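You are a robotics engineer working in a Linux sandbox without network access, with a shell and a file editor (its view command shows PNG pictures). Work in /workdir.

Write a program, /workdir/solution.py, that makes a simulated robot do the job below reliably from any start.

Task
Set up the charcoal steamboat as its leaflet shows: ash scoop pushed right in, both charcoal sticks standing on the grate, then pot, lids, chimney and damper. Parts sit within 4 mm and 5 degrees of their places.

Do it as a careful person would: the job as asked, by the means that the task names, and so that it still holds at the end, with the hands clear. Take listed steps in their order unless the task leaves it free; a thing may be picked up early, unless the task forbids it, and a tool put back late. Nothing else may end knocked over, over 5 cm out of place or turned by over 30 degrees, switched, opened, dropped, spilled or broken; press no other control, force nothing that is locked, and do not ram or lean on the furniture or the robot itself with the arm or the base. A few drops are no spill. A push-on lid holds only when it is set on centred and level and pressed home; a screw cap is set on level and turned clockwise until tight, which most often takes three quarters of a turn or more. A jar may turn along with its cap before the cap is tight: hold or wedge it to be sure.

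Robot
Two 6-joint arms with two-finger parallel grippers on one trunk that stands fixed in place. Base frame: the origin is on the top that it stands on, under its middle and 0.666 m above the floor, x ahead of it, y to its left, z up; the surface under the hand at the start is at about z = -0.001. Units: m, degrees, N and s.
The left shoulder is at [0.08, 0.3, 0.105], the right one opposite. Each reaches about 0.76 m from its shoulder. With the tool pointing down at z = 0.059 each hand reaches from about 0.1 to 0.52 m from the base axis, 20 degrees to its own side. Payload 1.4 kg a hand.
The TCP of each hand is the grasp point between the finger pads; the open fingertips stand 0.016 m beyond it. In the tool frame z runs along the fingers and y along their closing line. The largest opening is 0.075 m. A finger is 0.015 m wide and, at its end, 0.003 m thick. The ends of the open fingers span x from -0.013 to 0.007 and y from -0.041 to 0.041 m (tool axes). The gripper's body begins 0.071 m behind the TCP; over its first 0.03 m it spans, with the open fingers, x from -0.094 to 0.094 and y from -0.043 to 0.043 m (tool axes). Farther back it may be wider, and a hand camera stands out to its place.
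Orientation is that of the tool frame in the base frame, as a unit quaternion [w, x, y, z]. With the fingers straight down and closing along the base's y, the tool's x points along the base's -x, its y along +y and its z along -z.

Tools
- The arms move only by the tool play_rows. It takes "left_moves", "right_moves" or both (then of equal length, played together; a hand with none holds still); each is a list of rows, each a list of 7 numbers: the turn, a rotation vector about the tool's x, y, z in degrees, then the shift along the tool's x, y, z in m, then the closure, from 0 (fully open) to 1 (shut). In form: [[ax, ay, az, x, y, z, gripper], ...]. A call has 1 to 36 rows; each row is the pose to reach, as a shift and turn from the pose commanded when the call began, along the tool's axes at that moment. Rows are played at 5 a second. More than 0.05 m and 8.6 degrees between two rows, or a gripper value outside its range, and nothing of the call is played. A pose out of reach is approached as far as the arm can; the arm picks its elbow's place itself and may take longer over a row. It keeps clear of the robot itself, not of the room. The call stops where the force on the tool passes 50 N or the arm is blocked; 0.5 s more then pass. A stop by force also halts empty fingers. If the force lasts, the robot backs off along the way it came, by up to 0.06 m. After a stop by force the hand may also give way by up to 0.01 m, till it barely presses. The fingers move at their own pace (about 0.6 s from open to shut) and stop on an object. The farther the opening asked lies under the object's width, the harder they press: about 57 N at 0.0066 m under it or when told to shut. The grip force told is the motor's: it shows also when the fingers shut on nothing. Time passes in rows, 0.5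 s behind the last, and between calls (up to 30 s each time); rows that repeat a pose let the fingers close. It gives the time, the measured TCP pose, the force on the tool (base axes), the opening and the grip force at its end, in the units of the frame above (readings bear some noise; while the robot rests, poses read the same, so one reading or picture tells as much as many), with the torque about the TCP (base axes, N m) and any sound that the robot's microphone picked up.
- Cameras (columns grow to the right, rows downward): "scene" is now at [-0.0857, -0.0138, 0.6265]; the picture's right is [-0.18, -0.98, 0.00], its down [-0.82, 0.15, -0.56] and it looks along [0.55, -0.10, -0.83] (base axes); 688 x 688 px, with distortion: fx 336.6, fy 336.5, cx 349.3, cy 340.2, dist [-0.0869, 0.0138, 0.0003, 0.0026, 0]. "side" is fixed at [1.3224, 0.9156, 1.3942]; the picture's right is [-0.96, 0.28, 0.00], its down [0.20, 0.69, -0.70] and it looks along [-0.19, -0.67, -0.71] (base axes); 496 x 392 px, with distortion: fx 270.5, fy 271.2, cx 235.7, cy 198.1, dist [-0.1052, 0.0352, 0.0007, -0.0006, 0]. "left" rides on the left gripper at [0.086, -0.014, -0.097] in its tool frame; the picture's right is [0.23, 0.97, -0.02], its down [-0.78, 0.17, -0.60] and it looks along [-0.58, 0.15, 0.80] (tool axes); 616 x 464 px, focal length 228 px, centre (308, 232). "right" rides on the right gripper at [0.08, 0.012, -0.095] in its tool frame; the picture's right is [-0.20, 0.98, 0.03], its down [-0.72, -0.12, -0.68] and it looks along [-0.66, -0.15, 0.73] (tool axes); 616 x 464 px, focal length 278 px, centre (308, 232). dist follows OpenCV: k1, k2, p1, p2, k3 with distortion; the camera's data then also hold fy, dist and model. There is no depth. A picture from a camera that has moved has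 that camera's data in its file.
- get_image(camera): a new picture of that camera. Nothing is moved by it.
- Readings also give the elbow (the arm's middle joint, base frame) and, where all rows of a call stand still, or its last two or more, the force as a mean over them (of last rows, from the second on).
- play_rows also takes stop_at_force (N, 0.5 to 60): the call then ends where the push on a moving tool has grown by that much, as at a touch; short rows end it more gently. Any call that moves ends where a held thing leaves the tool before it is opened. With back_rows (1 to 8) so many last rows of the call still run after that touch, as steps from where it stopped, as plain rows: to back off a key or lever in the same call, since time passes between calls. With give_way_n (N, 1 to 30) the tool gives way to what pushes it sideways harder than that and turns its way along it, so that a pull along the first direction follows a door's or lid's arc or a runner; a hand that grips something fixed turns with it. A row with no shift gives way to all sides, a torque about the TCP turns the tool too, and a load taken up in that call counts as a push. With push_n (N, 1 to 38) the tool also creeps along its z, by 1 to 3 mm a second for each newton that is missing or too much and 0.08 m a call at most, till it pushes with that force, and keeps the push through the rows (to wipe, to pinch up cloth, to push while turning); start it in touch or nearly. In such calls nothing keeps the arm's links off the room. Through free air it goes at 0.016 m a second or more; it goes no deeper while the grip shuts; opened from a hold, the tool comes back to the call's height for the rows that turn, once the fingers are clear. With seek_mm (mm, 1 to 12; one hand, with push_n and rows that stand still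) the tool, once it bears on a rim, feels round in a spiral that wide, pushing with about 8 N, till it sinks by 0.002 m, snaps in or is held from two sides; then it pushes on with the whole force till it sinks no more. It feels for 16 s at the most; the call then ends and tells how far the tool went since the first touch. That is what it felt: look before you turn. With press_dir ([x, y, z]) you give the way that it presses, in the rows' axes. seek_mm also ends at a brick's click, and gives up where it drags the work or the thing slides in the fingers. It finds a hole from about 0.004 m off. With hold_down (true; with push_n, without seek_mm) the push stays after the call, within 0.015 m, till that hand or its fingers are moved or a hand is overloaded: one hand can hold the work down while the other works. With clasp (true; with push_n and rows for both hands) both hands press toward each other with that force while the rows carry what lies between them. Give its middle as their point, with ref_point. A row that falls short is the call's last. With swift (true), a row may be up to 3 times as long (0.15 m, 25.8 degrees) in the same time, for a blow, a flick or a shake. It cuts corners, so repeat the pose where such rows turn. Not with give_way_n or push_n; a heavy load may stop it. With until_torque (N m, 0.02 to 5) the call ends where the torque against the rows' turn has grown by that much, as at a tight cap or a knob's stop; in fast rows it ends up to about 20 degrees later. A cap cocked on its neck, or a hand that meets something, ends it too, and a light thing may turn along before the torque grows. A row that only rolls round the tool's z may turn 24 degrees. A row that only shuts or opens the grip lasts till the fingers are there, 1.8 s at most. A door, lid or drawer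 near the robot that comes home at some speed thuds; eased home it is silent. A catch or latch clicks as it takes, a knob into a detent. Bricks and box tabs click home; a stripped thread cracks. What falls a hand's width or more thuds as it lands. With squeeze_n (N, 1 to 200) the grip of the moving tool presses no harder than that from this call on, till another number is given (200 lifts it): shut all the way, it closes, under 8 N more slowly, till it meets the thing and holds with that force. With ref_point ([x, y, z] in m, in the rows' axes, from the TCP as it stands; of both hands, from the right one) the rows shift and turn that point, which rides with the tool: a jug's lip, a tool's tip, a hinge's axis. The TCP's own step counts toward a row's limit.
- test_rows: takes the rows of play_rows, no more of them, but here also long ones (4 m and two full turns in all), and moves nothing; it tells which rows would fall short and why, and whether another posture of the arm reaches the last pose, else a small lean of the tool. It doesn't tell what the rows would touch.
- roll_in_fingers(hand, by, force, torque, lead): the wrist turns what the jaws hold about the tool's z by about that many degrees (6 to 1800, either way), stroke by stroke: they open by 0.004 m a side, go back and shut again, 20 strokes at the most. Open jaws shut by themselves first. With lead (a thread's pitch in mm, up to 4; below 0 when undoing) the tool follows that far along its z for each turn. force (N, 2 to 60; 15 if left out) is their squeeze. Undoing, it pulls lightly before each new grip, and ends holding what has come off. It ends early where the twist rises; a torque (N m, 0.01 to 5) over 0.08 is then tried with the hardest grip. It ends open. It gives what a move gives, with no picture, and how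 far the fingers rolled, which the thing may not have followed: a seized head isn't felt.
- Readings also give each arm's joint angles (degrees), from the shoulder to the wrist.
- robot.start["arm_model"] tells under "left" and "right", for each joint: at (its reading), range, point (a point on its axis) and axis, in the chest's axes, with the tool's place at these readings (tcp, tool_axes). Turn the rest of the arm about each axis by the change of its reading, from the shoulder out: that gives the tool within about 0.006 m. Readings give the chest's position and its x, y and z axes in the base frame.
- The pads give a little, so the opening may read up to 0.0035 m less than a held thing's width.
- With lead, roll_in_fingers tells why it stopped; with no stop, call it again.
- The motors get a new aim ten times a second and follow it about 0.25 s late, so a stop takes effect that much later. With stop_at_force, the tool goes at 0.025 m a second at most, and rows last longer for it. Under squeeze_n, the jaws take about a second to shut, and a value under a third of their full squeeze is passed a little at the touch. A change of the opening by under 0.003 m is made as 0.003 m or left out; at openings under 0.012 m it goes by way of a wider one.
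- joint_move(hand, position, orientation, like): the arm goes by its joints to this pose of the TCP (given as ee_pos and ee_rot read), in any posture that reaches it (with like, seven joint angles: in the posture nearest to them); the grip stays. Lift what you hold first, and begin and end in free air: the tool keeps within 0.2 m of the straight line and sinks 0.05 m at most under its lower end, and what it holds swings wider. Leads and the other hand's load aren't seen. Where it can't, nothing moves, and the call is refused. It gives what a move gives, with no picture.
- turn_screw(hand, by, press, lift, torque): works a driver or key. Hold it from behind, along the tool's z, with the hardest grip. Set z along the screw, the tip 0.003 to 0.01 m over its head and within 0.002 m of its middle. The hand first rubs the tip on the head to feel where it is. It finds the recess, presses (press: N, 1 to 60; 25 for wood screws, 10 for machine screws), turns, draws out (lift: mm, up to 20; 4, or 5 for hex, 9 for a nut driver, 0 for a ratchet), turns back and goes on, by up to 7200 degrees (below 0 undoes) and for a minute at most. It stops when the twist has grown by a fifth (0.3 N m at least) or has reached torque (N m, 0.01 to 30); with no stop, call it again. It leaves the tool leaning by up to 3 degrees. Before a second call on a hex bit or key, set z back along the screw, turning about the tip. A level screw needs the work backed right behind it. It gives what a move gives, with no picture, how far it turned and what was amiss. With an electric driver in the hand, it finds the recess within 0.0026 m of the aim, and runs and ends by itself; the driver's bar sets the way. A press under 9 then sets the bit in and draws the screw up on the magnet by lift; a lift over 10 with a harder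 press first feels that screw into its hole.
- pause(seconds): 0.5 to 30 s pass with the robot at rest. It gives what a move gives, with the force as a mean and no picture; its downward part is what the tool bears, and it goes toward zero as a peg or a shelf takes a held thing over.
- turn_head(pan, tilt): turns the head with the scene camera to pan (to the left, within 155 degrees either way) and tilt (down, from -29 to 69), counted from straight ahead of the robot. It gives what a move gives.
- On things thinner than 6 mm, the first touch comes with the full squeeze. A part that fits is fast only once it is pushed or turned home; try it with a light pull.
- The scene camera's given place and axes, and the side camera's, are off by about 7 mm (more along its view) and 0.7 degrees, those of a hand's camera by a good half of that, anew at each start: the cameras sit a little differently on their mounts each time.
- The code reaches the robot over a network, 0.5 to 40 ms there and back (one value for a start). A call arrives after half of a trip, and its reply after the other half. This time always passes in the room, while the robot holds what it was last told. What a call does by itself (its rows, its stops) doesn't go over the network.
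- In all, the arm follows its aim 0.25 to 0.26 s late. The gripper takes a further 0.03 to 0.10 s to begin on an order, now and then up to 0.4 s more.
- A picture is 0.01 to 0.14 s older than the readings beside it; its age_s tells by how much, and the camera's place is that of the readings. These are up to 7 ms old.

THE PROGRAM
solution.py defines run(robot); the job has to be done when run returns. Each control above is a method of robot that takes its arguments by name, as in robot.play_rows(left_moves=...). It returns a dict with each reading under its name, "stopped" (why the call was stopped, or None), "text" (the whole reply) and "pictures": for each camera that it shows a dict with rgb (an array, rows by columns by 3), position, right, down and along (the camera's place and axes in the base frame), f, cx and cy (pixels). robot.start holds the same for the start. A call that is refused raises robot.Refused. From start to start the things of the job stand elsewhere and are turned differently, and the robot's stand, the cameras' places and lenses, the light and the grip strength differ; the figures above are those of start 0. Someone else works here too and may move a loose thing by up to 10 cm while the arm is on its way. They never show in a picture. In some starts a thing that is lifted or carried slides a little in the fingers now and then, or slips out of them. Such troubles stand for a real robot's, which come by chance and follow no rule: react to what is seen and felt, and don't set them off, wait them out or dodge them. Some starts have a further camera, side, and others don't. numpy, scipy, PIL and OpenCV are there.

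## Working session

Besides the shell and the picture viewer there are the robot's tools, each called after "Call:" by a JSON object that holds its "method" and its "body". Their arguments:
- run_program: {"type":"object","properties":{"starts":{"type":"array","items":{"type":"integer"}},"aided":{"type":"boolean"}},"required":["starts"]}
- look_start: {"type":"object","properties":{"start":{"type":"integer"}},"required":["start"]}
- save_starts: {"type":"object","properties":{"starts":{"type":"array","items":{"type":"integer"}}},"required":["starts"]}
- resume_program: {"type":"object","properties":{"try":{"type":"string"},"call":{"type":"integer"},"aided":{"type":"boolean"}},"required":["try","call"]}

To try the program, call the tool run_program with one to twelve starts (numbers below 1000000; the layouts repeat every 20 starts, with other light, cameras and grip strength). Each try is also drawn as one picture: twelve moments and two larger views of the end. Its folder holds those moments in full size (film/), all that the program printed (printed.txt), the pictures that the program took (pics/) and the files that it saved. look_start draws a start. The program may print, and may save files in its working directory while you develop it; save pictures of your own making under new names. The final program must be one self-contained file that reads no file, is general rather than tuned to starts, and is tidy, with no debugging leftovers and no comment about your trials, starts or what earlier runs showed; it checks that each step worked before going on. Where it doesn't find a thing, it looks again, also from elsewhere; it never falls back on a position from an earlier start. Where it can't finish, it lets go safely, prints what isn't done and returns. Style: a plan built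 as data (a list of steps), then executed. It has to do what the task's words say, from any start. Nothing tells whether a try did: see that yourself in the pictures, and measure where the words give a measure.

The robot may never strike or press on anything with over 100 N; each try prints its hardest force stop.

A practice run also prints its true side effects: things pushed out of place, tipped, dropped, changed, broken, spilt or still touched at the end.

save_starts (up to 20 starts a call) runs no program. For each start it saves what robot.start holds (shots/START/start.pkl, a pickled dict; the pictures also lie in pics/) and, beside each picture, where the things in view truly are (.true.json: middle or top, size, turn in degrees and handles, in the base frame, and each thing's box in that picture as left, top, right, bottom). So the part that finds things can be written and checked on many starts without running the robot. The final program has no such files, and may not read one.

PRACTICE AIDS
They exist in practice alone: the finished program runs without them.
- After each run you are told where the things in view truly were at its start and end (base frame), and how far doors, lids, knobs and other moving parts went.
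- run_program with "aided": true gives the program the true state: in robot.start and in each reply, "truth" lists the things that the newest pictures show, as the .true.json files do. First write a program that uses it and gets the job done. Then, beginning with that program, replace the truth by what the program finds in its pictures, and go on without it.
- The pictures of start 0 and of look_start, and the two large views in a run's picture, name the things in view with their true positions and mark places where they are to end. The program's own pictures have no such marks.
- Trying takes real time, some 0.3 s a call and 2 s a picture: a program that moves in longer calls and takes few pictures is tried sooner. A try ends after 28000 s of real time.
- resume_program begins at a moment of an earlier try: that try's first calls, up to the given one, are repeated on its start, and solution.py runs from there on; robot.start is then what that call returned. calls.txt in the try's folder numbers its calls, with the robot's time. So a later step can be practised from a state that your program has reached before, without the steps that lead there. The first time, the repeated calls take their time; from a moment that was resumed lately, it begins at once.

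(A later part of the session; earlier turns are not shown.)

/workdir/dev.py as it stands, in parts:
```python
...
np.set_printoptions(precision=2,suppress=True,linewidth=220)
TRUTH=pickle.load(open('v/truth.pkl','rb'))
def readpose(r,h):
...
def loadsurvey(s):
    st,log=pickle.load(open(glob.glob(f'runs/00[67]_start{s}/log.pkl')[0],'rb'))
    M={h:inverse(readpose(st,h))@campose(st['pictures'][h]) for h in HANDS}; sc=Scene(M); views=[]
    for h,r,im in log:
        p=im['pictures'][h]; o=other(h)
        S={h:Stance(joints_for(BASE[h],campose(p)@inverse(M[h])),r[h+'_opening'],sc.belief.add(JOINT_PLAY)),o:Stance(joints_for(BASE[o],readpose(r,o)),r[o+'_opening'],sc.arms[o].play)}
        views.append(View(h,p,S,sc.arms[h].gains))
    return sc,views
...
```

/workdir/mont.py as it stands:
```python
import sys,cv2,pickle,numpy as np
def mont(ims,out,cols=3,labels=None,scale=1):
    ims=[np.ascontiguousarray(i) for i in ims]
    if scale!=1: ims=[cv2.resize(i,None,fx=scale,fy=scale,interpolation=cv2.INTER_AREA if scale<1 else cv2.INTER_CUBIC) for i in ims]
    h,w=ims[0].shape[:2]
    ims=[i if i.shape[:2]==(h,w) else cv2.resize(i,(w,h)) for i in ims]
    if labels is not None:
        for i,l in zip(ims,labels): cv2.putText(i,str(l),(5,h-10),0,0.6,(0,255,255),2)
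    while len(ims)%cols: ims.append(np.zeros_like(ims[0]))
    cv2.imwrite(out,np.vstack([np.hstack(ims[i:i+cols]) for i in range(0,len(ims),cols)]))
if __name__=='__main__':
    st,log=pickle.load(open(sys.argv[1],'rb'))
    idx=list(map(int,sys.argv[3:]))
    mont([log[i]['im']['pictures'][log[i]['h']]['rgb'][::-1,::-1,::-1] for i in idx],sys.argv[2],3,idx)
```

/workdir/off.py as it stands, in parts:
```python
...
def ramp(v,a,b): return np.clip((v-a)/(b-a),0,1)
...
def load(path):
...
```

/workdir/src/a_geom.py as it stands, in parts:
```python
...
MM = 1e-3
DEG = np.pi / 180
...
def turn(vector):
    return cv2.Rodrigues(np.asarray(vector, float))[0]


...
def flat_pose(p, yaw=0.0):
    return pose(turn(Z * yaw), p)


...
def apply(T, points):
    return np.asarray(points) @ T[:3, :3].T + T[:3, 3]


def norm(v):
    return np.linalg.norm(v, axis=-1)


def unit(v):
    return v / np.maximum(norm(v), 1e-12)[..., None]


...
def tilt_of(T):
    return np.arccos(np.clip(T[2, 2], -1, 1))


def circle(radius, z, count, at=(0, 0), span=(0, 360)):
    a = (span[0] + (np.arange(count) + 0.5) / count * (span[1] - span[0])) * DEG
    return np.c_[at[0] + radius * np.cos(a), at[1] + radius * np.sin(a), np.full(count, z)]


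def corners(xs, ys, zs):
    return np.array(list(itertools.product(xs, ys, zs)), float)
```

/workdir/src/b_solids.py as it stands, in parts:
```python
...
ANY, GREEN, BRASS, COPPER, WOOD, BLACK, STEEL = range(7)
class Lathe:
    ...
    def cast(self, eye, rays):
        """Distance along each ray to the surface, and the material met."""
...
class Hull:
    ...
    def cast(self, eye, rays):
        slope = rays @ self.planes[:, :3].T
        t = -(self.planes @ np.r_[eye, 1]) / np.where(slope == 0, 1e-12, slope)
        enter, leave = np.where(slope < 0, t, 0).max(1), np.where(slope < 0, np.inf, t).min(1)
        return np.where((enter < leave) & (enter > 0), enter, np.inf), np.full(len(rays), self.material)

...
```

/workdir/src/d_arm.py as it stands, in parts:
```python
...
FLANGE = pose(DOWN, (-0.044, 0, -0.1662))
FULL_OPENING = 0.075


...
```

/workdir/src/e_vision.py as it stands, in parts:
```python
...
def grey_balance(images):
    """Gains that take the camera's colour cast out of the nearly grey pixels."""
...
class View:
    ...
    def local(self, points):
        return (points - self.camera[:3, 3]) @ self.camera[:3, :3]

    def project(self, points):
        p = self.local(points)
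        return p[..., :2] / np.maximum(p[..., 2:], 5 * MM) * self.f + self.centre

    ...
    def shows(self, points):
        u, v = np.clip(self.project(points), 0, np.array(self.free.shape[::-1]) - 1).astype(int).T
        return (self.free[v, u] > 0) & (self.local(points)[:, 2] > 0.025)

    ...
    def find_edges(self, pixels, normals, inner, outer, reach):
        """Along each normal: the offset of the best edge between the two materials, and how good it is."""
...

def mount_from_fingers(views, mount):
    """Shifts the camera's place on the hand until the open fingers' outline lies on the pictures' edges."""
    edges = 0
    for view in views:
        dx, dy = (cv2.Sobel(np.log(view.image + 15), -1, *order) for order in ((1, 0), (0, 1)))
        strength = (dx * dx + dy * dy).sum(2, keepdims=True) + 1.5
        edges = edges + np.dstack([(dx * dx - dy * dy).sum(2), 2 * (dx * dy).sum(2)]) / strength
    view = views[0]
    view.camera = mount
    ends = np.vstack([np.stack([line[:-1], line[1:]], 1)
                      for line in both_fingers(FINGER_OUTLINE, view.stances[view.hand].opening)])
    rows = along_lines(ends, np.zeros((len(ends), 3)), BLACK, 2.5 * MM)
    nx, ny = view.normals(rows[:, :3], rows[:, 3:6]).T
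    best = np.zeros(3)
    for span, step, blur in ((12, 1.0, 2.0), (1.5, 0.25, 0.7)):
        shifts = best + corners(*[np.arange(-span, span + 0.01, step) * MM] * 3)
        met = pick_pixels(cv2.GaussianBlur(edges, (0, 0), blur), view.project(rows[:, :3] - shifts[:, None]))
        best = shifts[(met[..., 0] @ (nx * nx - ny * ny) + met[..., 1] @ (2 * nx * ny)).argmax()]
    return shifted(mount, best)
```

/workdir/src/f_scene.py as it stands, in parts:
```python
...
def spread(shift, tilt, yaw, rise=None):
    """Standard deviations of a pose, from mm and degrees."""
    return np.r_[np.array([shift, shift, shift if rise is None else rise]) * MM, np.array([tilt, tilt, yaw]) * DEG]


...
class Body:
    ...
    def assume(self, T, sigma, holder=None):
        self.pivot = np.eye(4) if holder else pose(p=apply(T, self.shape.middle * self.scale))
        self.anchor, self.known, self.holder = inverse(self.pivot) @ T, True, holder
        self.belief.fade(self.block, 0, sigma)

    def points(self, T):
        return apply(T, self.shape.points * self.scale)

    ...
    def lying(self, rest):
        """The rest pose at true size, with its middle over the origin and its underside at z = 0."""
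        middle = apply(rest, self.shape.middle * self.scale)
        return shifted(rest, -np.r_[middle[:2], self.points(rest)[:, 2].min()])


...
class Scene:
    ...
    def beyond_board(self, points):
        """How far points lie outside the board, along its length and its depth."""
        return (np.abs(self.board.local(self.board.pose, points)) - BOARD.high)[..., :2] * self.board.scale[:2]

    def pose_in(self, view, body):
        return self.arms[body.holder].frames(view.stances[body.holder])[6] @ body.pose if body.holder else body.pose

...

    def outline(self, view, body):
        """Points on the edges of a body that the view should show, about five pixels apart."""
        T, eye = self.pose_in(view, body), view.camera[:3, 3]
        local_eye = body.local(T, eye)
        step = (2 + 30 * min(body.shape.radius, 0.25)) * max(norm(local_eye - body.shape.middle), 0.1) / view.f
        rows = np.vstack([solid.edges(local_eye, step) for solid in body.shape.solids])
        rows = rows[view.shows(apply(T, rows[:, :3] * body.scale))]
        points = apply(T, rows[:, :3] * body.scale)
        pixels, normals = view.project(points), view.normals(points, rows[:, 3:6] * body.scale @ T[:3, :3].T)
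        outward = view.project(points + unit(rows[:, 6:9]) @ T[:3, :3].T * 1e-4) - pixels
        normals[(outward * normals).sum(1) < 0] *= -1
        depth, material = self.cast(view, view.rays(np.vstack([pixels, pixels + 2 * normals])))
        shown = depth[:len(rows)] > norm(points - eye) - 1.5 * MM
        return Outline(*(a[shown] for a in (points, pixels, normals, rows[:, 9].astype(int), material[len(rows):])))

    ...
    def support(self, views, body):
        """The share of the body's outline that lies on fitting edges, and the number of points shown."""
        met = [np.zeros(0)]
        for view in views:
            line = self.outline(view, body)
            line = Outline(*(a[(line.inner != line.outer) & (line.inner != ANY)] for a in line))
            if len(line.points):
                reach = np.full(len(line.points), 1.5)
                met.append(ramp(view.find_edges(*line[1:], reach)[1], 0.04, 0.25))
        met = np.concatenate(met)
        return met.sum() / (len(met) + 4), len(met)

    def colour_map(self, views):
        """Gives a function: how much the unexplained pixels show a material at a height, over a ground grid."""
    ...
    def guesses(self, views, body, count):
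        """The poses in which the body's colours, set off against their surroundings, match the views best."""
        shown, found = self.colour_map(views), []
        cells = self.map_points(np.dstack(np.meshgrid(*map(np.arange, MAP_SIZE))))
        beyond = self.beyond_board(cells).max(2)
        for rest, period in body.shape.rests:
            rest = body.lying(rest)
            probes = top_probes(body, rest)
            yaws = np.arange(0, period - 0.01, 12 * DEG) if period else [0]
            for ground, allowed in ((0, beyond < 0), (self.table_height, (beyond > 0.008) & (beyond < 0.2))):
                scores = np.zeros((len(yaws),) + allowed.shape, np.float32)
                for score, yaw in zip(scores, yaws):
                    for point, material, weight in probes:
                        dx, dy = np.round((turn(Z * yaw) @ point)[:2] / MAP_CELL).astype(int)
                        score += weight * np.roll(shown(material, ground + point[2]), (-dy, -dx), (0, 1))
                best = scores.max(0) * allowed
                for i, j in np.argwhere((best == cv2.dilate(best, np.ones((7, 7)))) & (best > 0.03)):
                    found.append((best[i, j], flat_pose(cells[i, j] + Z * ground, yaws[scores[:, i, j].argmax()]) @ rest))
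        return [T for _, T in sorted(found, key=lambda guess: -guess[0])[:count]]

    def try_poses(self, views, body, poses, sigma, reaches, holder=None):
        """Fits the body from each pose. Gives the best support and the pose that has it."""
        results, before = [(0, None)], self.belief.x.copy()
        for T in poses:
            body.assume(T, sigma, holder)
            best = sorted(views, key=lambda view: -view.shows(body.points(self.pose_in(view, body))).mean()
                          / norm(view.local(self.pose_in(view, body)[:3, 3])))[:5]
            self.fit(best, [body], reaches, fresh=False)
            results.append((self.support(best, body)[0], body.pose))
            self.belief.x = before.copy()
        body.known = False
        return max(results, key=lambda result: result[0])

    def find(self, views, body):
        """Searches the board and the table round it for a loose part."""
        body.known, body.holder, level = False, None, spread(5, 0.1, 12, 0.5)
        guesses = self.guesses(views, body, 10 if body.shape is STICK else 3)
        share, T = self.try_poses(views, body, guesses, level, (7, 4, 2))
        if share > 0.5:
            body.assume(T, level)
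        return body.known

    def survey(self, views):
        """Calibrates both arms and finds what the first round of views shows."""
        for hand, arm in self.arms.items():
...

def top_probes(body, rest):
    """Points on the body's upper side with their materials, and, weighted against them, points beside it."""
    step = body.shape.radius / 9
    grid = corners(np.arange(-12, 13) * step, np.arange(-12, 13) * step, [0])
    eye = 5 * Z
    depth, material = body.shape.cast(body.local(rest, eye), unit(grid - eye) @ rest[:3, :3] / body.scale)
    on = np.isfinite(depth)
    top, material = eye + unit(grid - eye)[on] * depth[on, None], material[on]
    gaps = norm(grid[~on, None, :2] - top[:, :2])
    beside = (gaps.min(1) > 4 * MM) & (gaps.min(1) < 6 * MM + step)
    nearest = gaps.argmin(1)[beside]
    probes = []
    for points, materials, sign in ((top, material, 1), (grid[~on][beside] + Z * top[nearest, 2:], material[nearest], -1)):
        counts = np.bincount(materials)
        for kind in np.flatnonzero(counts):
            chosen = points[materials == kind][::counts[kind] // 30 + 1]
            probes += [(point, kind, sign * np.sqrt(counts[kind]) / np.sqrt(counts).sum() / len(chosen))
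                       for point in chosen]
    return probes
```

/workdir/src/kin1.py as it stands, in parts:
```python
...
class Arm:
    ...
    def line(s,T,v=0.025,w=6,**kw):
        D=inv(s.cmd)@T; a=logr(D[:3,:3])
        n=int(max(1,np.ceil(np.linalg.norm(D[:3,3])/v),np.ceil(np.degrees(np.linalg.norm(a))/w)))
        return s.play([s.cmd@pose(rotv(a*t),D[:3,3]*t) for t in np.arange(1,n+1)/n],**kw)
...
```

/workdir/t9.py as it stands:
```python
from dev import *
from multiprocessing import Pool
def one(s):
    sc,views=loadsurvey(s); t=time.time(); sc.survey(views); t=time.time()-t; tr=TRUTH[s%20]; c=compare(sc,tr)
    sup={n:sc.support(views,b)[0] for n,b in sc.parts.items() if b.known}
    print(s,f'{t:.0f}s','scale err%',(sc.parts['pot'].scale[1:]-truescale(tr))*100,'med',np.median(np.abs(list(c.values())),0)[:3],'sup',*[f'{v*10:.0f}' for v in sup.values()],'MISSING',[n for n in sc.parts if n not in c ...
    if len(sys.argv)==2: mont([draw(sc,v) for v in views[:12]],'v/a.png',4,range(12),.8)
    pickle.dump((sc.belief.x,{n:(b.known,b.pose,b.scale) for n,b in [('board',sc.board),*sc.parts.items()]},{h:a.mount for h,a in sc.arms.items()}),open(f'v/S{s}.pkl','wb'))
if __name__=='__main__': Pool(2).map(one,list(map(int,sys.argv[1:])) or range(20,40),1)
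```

View /workdir/v/a.png

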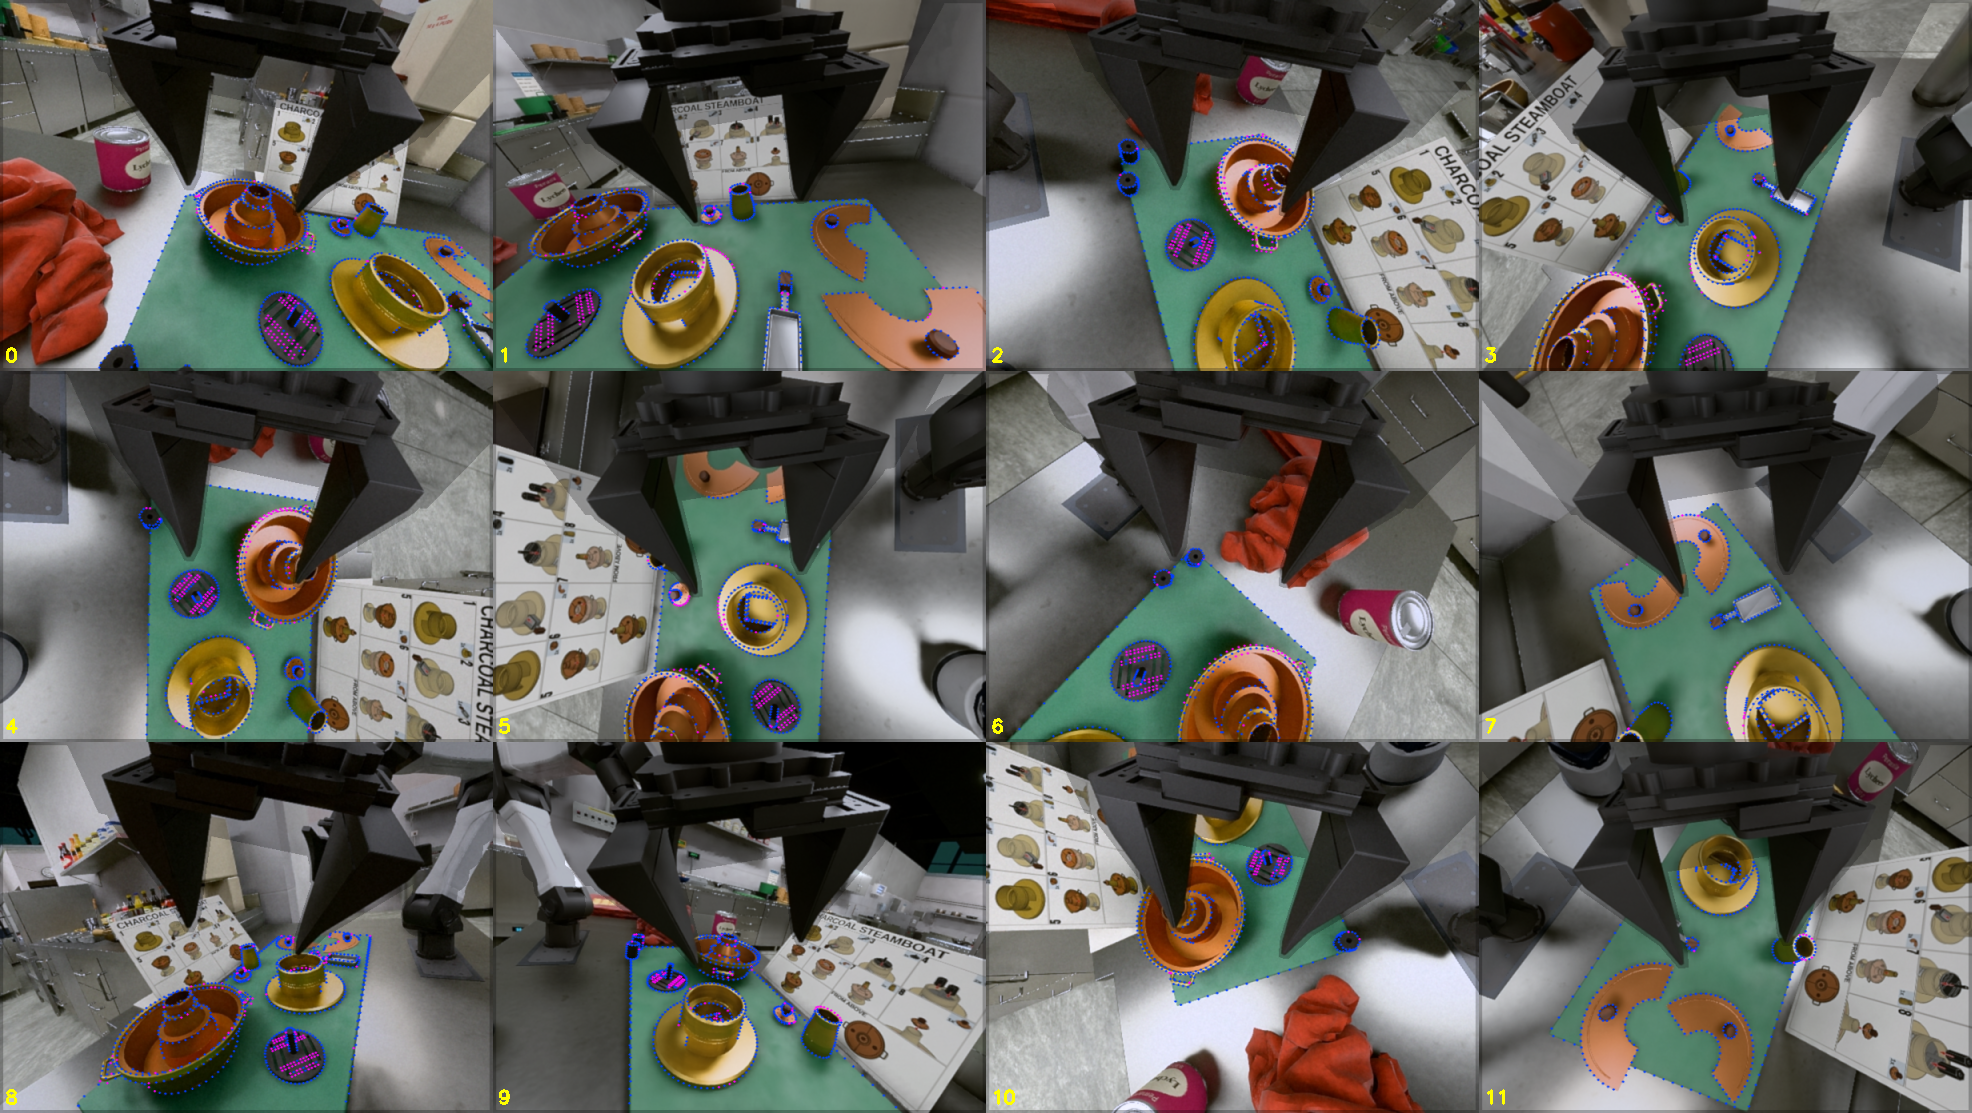

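```bash
cd /workdir && python t9.py 2>&1 | sort | cut -c1-330
```

```text
20 12s scale err% [0.27 0.81] med [1.04 0.28 0.29] sup 9 8 10 9 10 9 9 8 9 9 MISSING [] BAD {'second lid': [2.2, -0.3, 0.4, 0.0], 'grate': [0.4, 0.2, -80.0, 0.0], 'first stick': [2.0, -0.5, 0.2, 0.0]}
21 12s scale err% [0.18 0.46] med [1.33 0.26 0.19] sup 8 6 9 9 10 8 9 7 9 9 MISSING [] BAD {'pot': [0.3, 0.0, 60.9, 0.2], 'first lid': [1.7, 0.2, 0.2, 0.1]}
22 13s scale err% [0.29 0.58] med [1.09 0.31 0.52] sup 9 8 10 9 10 9 8 10 10 MISSING ['chimney'] BAD {'first lid': [1.7, 0.0, -0.6, 0.1], 'grate': [0.6, -0.2, -69.6, 0.0]}
23 13s scale err% [0.04 0.48] med [0.59 0.15 0.27] sup 9 7 9 7 10 8 9 8 9 9 MISSING [] BAD {'grate': [0.8, -0.1, -55.7, 0.1]}
24 12s scale err% [-0.24 -0.14] med [0.33 0.4  0.35] sup 9 8 10 10 10 9 9 9 9 MISSING ['second stick'] BAD {'pot': [0.5, 0.5, 63.8, 0.2]}
25 12s scale err% [-0.28 -0.01] med [0.75 0.27 0.36] sup 10 8 10 9 10 8 10 9 4 10 MISSING [] BAD {'pot': [0.9, 0.4, 83.1, 0.2], 'grate': [0.9, -0.2, -8.9, 0.0], 'first stick': [143.0, 0.0, 28.4, 0.0]}
26 13s scale err% [0.05 0.61] med [0.84 0.32 0.23] sup 9 8 10 10 10 9 10 9 9 MISSING ['second stick'] BAD {'pot': [0.5, 0.3, -54.9, 0.2], 'grate': [0.9, 0.1, -68.0, 0.0]}
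27 12s scale err% [-0.11  0.28] med [0.65 0.23 0.18] sup 9 10 10 10 8 9 8 9 MISSING ['pot', 'second stick'] BAD {}
28 13s scale err% [0.11 0.04] med [1.03 0.18 0.15] sup 10 7 10 9 10 8 9 9 10 9 MISSING [] BAD {'pot': [1.5, -0.2, -17.8, 0.0], 'first lid': [2.2, -0.8, 0.1, 0.2], 'second lid': [2.4, -0.5, 0.2, 0.1], 'grate': [0.7, 0.0, -67.6, 0.0]}
29 13s scale err% [-0.22 -0.05] med [0.74 0.3  0.19] sup 9 7 10 9 10 9 9 9 9 MISSING ['second stick'] BAD {'grate': [0.7, 0.1, 86.9, 0.1]}
30 12s scale err% [-0.3  -0.34] med [0.65 0.23 0.1 ] sup 9 8 10 10 10 9 9 9 9 4 MISSING [] BAD {'pot': [1.0, 0.1, -81.2, 0.1], 'grate': [0.3, -0.1, -76.4, 0.0], 'second stick': [5.3, -9.6, 10.0, 90.0]}
31 13s scale err% [-0.26 -0.29] med [0.49 0.25 0.1 ] sup 8 7 9 9 10 9 9 8 10 9 MISSING [] BAD {'pot': [0.2, 0.3, -82.5, 0.1], 'grate': [0.1, -0.2, -62.9, 0.0], 'second stick': [21.4, 0.4, 0.0, 0.0]}
32 13s scale err% [-0.13 -0.16] med [0.52 0.33 0.15] sup 9 7 10 10 10 9 9 9 10 9 MISSING [] BAD {'pot': [0.4, -0.2, -33.6, 0.1], 'grate': [0.9, 0.5, -67.1, 0.1], 'second stick': [1.7, -0.0, 0.0, 0.0]}
33 13s scale err% [0.08 0.32] med [0.77 0.29 0.26] sup 9 8 10 10 10 9 8 9 9 MISSING ['chimney'] BAD {'pot': [0.8, 0.9, 22.0, 0.1], 'grate': [0.7, -0.3, 59.1, 0.0]}
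34 13s scale err% [-0.26 -0.04] med [0.47 0.33 0.21] sup 9 8 10 10 10 9 9 9 MISSING ['first stick', 'second stick'] BAD {'pot': [0.7, -0.5, -89.2, 0.1], 'grate': [0.1, -0.3, 18.7, 0.1]}
35 13s scale err% [-0.12  0.51] med [0.8  0.36 0.5 ] sup 9 7 10 9 10 8 9 8 9 MISSING ['second stick'] BAD {'pot': [0.8, -0.5, 89.2, 0.2]}
36 13s scale err% [0.   0.73] med [1.31 0.18 0.24] sup 9 8 9 10 10 9 9 8 10 MISSING ['second stick'] BAD {'pot': [1.3, 0.3, -84.1, 0.1], 'first lid': [2.1, 0.0, 0.2, 0.1], 'grate': [1.0, -0.3, -54.4, 0.0], 'first stick': [1.9, 0.1, -5.6, 0.0]}
37 13s scale err% [-0.2  0.2] med [0.55 0.3  0.31] sup 9 8 10 10 10 9 9 8 10 9 MISSING [] BAD {'second stick': [1.6, 0.2, 0.0, -0.0]}
38 12s scale err% [0.16 0.33] med [0.72 0.22 0.18] sup 9 8 10 10 10 9 9 9 9 MISSING ['second stick'] BAD {'pot': [0.4, 0.7, 42.9, 0.1], 'first lid': [2.0, -0.1, -0.4, 0.1], 'grate': [1.1, 0.0, 85.7, 0.0]}
39 13s scale err% [-0.02  0.04] med [0.62 0.1  0.28] sup 9 8 9 9 10 9 8 10 9 MISSING ['chimney'] BAD {'pot': [0.4, 0.8, 71.6, 0.1], 'grate': [0.6, -0.1, -88.0, 0.0]}
```

```bash
cd /workdir && cat >> dev.py <<'E'
def restore(s):
    sc,views=loadsurvey(s); x,bs,M=pickle.load(open(f'v/S{s}.pkl','rb'))
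    for h,a in sc.arms.items():
        a.mount=M[h]; own=[v for v in views if v.hand==h]; a.gains=grey_balance([v.image for v in own])
        for v in own: v.image*=a.gains
    sc.belief.x=x.copy(); sc.belief.mean=x.copy(); sc.belief.cov*=1e-3
    for n,b in [('board',sc.board),*sc.parts.items()]:
        b.assume(bs[n][1],spread(1,.1,1,.2)); b.known=bs[n][0]
    for v in views: sc.aim(v)
    return sc,views
E
cat > t7.py <<'E'
from dev import *
ims=[]
for s in (22,24,25,27,34):
    sc,views=restore(s); tr=TRUTH[s%20]
    for n in ('first stick','second stick','chimney','pot'): sc.parts[n].known=False
    m=sc.colour_map(views); im=np.uint8(255*np.clip(np.dstack([m(BLACK,.024),m(BRASS,.048),m(COPPER,.03)]),0,1)); im=cv2.resize(im,None,fx=2,fy=2)
    off=sc.parts['stand'].middle-[t for t in tr if t['name'].endswith('stand')][0]['centre']
    px=lambda p:tuple(((p[:2]-MAP_CORNER)/MAP_CELL*2).astype(int).tolist())
    for t in tr:
        if t['name'].endswith(('stick','chimney')): cv2.circle(im,px(t['centre']+off),15,(255,255,255))
    for n,c in (('first stick',(0,255,255)),('chimney',(255,0,255))):
        for k,T in enumerate(sc.guesses(views,sc.parts[n],8 if 'st' in n else 3)): cv2.putText(im,str(k),px(T[:3,3]),0,.4,c)
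    ims.append(im)
mont(ims,'v/a.png',5)
E
python t7.py
```

```text
(no output)
```

View /workdir/v/a.png

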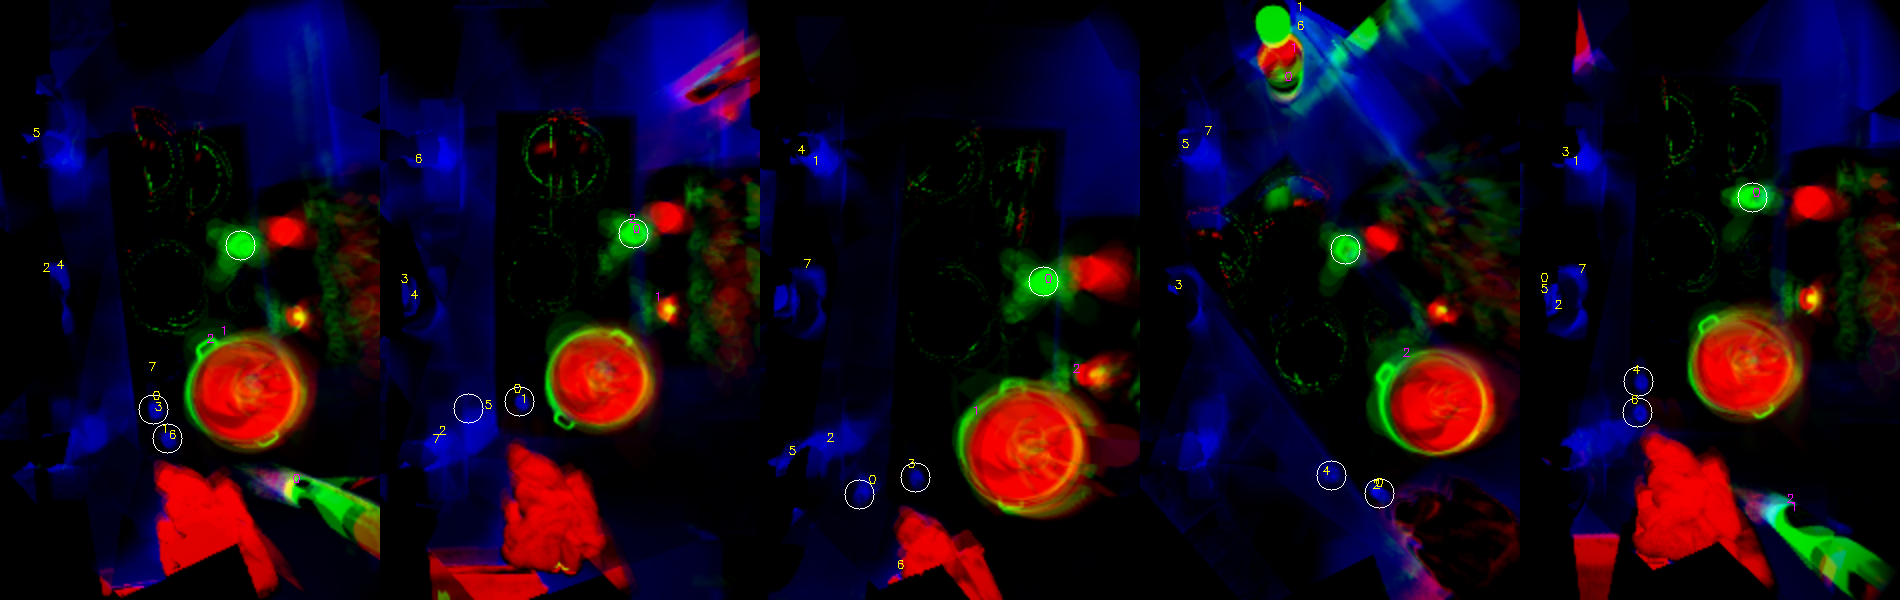

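```bash
cd /workdir && cat > ed.py <<'E'
def sub(f,a,b,count=1):
    s=open(f).read(); assert a in s,(f,a[:60]); open(f,'w').write(s.replace(a,b) if count==0 else s.replace(a,b,count))
def between(f,a,b,new):
    s=open(f).read(); i=s.index(a); j=s.index(b,i+1) if b else len(s); open(f,'w').write(s[:i]+new+s[j:])
G,SO,PA,AR,VI,SC,PL,RO,JO=['src/'+n+'.py' for n in 'a_geom b_solids c_parts d_arm e_vision f_scene g_plan h_robot i_job'.split()]
E
python - <<'E'
from ed import *
between(SC,'def top_probes',None,'''def probes(body, rest):
    """Groups of (point, material): first in the body, halfway up, then beside it on four sides."""
    step = body.shape.radius / 9
    grid = corners(np.arange(-12, 13) * step, np.arange(-12, 13) * step, [0])
    (down, material), (up, _) = (body.shape.cast(body.local(rest, eye), unit(grid - eye) @ rest[:3, :3] / body.scale)
                                 for eye in (5 * Z, -5 * Z))
    on = np.isfinite(down + up)
    inside, material = grid[on] + Z * (up[on] - down[on])[:, None] / 2, material[on]
    sides = ConvexHull(body.points(rest)[:, :2]).equations
    gap = (grid[:, :2] @ sides[:, :2].T + sides[:, 2]).max(1)
    beside = grid[(gap > 3 * MM) & (gap < 5 * MM + step)]
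    nearest = norm(beside[:, None, :2] - inside[:, :2]).argmin(1)
    quarter = np.round(np.arctan2(beside[:, 1], beside[:, 0]) / (np.pi / 2)) % 4
    groups = [list(zip(inside, material))]
    groups += [list(zip((beside + Z * inside[nearest, 2:])[quarter == k], material[nearest][quarter == k]))
               for k in range(4)]
    return [group[::len(group) // most + 1] for group, most in zip(groups, (60, 12, 12, 12, 12))]
''')
between(SC,'        beyond = self.beyond_board(cells).max(2)','    def try_poses','''        beyond = self.beyond_board(cells).max(2)
        on_table = (beyond > 0.008) * ramp(beyond, 0.3, -0.1) * (norm(cells[..., None, :2] - POSTS[:, :2]).min(2) > 0.06)
        for rest, period in body.shape.rests:
            rest = body.lying(rest)
            groups = probes(body, rest)
            yaws = np.arange(0, period - 0.01, 12 * DEG) if period else [0]
            for ground, likely in ((0, beyond < 0), (self.table_height, on_table)):
                def match(group, R):
                    return sum(np.roll(shown(material, ground + point[2]),
                                       -np.round((R @ point)[:2] / MAP_CELL).astype(int), (1, 0))
                               for point, material in group) / len(group)

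                matches = np.array([[match(group, turn(Z * yaw)) for group in groups] for yaw in yaws])
                scores = matches[:, 0] - (matches[:, 1:].mean(1) + matches[:, 1:].max(1)) / 2
                best = scores.max(0) * likely
                for i, j in np.argwhere((best == cv2.dilate(best, np.ones((7, 7)))) & (best > 0.01)):
                    yaw = yaws[scores[:, i, j].argmax()]
                    found.append((best[i, j], flat_pose(cells[i, j] + Z * ground, yaw) @ rest))
        return [T for _, T in sorted(found, key=lambda guess: -guess[0])[:count]]

    def best_views(self, views, body, count):
        def worth(view):
            T = self.pose_in(view, body)
            return view.shows(body.points(T)).mean() / norm(view.local(T[:3, 3]))

        return sorted(views, key=worth)[-count:]

    def best_turn(self, views, body):
        """The body's pose, turned about its axis to where its handles, slots or corners meet edges best."""
        anchor, views, scored = body.anchor, self.best_views(views, body, 3), []
        marks = [solid for solid in body.shape.solids if not isinstance(solid, Lathe)]
        for yaw in np.arange(0, body.shape.period, 4 * DEG):
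            body.anchor = anchor @ flat_pose((0, 0, 0), yaw)
            lines = [(view, self.outline(view, body, marks)) for view in views]
            good = np.concatenate([view.edge_quality(line, 3 if body.shape is POT else 1.5) for view, line in lines])
            scored.append((good.sum() / (len(good) + 10), body.pose))
        body.anchor = anchor
        return max(scored, key=lambda entry: entry[0])[1]

''')
sub(SC,'''            best = sorted(views, key=lambda view: -view.shows(body.points(self.pose_in(view, body))).mean()
                          / norm(view.local(self.pose_in(view, body)[:3, 3])))[:5]
''','''            best = self.best_views(views, body, 5)
''')
sub(SC,'def outline(self, view, body):','def outline(self, view, body, solids=None):')
sub(SC,'for solid in body.shape.solids])\n        rows = rows[view','for solid in solids or body.shape.solids])\n        rows = rows[view')
sub(SC,'''            line = Outline(*(a[(line.inner != line.outer) & (line.inner != ANY)] for a in line))
            if len(line.points):
                reach = np.full(len(line.points), 1.5)
                met.append(ramp(view.find_edges(*line[1:], reach)[1], 0.04, 0.25))
''','''            met.append(ramp(view.edge_quality(line, 1.5), 0.04, 0.25)[(line.inner != line.outer) & (line.inner != ANY)])
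''')
sub(VI,'''

def mount_from_fingers''','''
    def edge_quality(self, line, reach):
        if not len(line.pixels):
            return np.zeros(0)
        gaps, good = self.find_edges(line.pixels, line.normals, line.inner, line.outer, np.full(len(line.pixels), reach))
        return good * np.exp(-0.5 * (gaps / reach) ** 2)


def mount_from_fingers''')
sub(SC,'''            body.assume(T, level)
        return body.known''','''            body.assume(T, level)
            if 0 < body.shape.period <= np.pi and tilt_of(T) < 10 * DEG:
                body.assume(self.best_turn(views, body), level)
        return body.known''')
sub(AR,'FULL_OPENING = 0.075','FULL_OPENING = 0.075\nPOSTS = np.array([(0, 0, 0.7, 0.035), (0, 0, 0.09, 0.055), (0.06, 0.3, 0.14, 0.052), (0.06, -0.3, 0.14, 0.052)])')
E
python t9.py 2>&1 | sort | cut -c1-330
```

```text
20 12s scale err% [0.25 0.88] med [1.05 0.32 0.32] sup 9 8 10 10 10 9 9 8 9 9 MISSING [] BAD {'second lid': [2.2, -0.4, 0.3, 0.0], 'second stick': [2.0, -0.5, 0.2, 0.0]}
21 13s scale err% [0.17 0.44] med [1.34 0.17 0.21] sup 8 6 9 9 10 8 9 7 9 9 MISSING [] BAD {'first lid': [1.7, 0.1, 0.2, 0.1]}
22 13s scale err% [0.25 0.74] med [1.1  0.28 0.23] sup 9 8 10 9 10 9 9 8 10 10 MISSING [] BAD {}
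23 12s scale err% [0.01 0.41] med [0.53 0.17 0.27] sup 9 6 8 7 10 8 9 8 9 9 MISSING [] BAD {}
24 12s scale err% [-0.07  0.06] med [0.42 0.4  0.34] sup 9 8 10 10 10 9 9 9 9 MISSING ['second stick'] BAD {}
25 13s scale err% [-0.39 -0.14] med [0.49 0.33 0.2 ] sup 10 8 10 9 10 8 9 9 10 9 MISSING [] BAD {}
26 12s scale err% [0.03 0.66] med [0.83 0.28 0.19] sup 9 8 10 10 10 9 10 9 9 9 MISSING [] BAD {}
27 12s scale err% [-0.16  0.4 ] med [0.51 0.22 0.37] sup 9 8 10 10 10 8 9 8 9 9 MISSING [] BAD {}
28 12s scale err% [0.11 0.12] med [1.15 0.17 0.13] sup 9 8 10 9 10 8 9 9 10 9 MISSING [] BAD {'pot': [1.6, -0.2, 0.7, 0.0], 'first lid': [2.4, -0.7, 0.1, 0.1], 'second lid': [2.6, -0.5, 0.2, 0.1]}
29 11s scale err% [-0.21  0.01] med [0.74 0.22 0.19] sup 8 7 10 9 10 9 9 8 9 MISSING ['second stick'] BAD {}
30 12s scale err% [-0.31 -0.2 ] med [0.61 0.19 0.12] sup 9 8 10 10 10 9 9 9 9 9 MISSING [] BAD {}
31 13s scale err% [-0.28 -0.3 ] med [0.47 0.25 0.1 ] sup 8 7 9 9 10 9 9 7 9 10 MISSING [] BAD {'first stick': [21.4, 0.3, 0.0, 0.0]}
32 12s scale err% [-0.16 -0.19] med [0.47 0.34 0.15] sup 9 8 10 10 10 9 9 9 9 10 MISSING [] BAD {'first stick': [1.7, -0.1, 0.0, 0.0]}
33 11s scale err% [-0.04  0.41] med [0.66 0.29 0.17] sup 9 8 10 10 10 9 9 8 9 9 MISSING [] BAD {}
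34 12s scale err% [-0.31 -0.13] med [0.34 0.19 0.08] sup 9 9 10 10 10 9 9 8 9 9 MISSING [] BAD {}
35 12s scale err% [-0.14  0.49] med [0.67 0.37 0.45] sup 9 7 10 9 10 8 9 8 9 9 MISSING [] BAD {}
36 12s scale err% [-0.01  0.67] med [1.27 0.24 0.17] sup 9 8 9 9 10 9 9 8 10 9 MISSING [] BAD {'first lid': [2.3, -0.1, 0.2, 0.1], 'first stick': [1.6, 0.4, 0.1, 0.0], 'second stick': [2.0, -0.3, 0.3, 0.0]}
37 12s scale err% [-0.22  0.18] med [0.47 0.36 0.32] sup 9 8 10 10 10 9 9 8 10 9 MISSING [] BAD {'second stick': [1.7, 0.4, 0.0, -0.0]}
38 12s scale err% [0.18 0.4 ] med [0.76 0.28 0.12] sup 9 8 10 10 10 9 9 9 9 MISSING ['second stick'] BAD {'first lid': [2.1, -0.2, -0.4, 0.1]}
39 13s scale err% [-0.04  0.3 ] med [0.75 0.14 0.29] sup 8 8 9 9 10 9 9 8 10 9 MISSING [] BAD {}
```

```bash
cd /workdir && cat > t7.py <<'E'
from dev import *
for s in range(20,40):
    st,log=pickle.load(open(glob.glob(f'runs/00[67]_start{s}/log.pkl')[0],'rb')); T=[]
    for x in st['truth']+[x for l in log for x in l[2]['truth']]:
        if not any(y['name']==x['name'] and norm(np.subtract(y['centre'],x['centre']))<.003 for y in T): T.append(x)
    TRUTH[s]=T
pickle.dump(TRUTH,open('v/truth.pkl','wb'))
print([(t['centre'],t['yaw'],t['tilt']) for s in (11,31) for t in TRUTH[s] if 'stick' in t['name']])
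ims=[]
for s in (24,29,38):
    sc,views=restore(s); tr=TRUTH[s]; b=sc.parts['second stick']
    off=sc.parts['stand'].middle-[t for t in tr if t['name'].endswith('stand')][0]['centre']
    t=[t for t in tr if 'stick' in t['name'] and t['tilt']][0]; c=t['centre']+off
    G=sc.guesses(views,b,40); print(s,[(k,round(norm(apply(T,STICK.middle)-c)*1000),round(tilt_of(T)/DEG)) for k,T in enumerate(G) if norm(apply(T,STICK.middle)-c)<.03])
    vs=[v for v in views if v.shows(c[None])[0]]
    for v in (vs+vs)[:7]: ims.append(cv2.getRectSubPix(np.uint8(np.clip(v.image[:,:,::-1],0,255)),(100,100),tuple(v.project(c))))
mont(ims,'v/a.png',7,scale=2)
E
python t7.py; sed -i 's/TRUTH\[s%20\]/TRUTH[s]/' t9.py
```

```text
[([0.266, 0.352, 0.029], 171.0, 0), ([0.148, 0.421, 0.003], -130.0, 90), ([0.266, 0.352, 0.029], 171.0, 0), ([0.126, 0.419, 0.003], -125.0, 90)]
24 [(5, 27, 90)]
29 []
38 [(8, 24, 90)]
```

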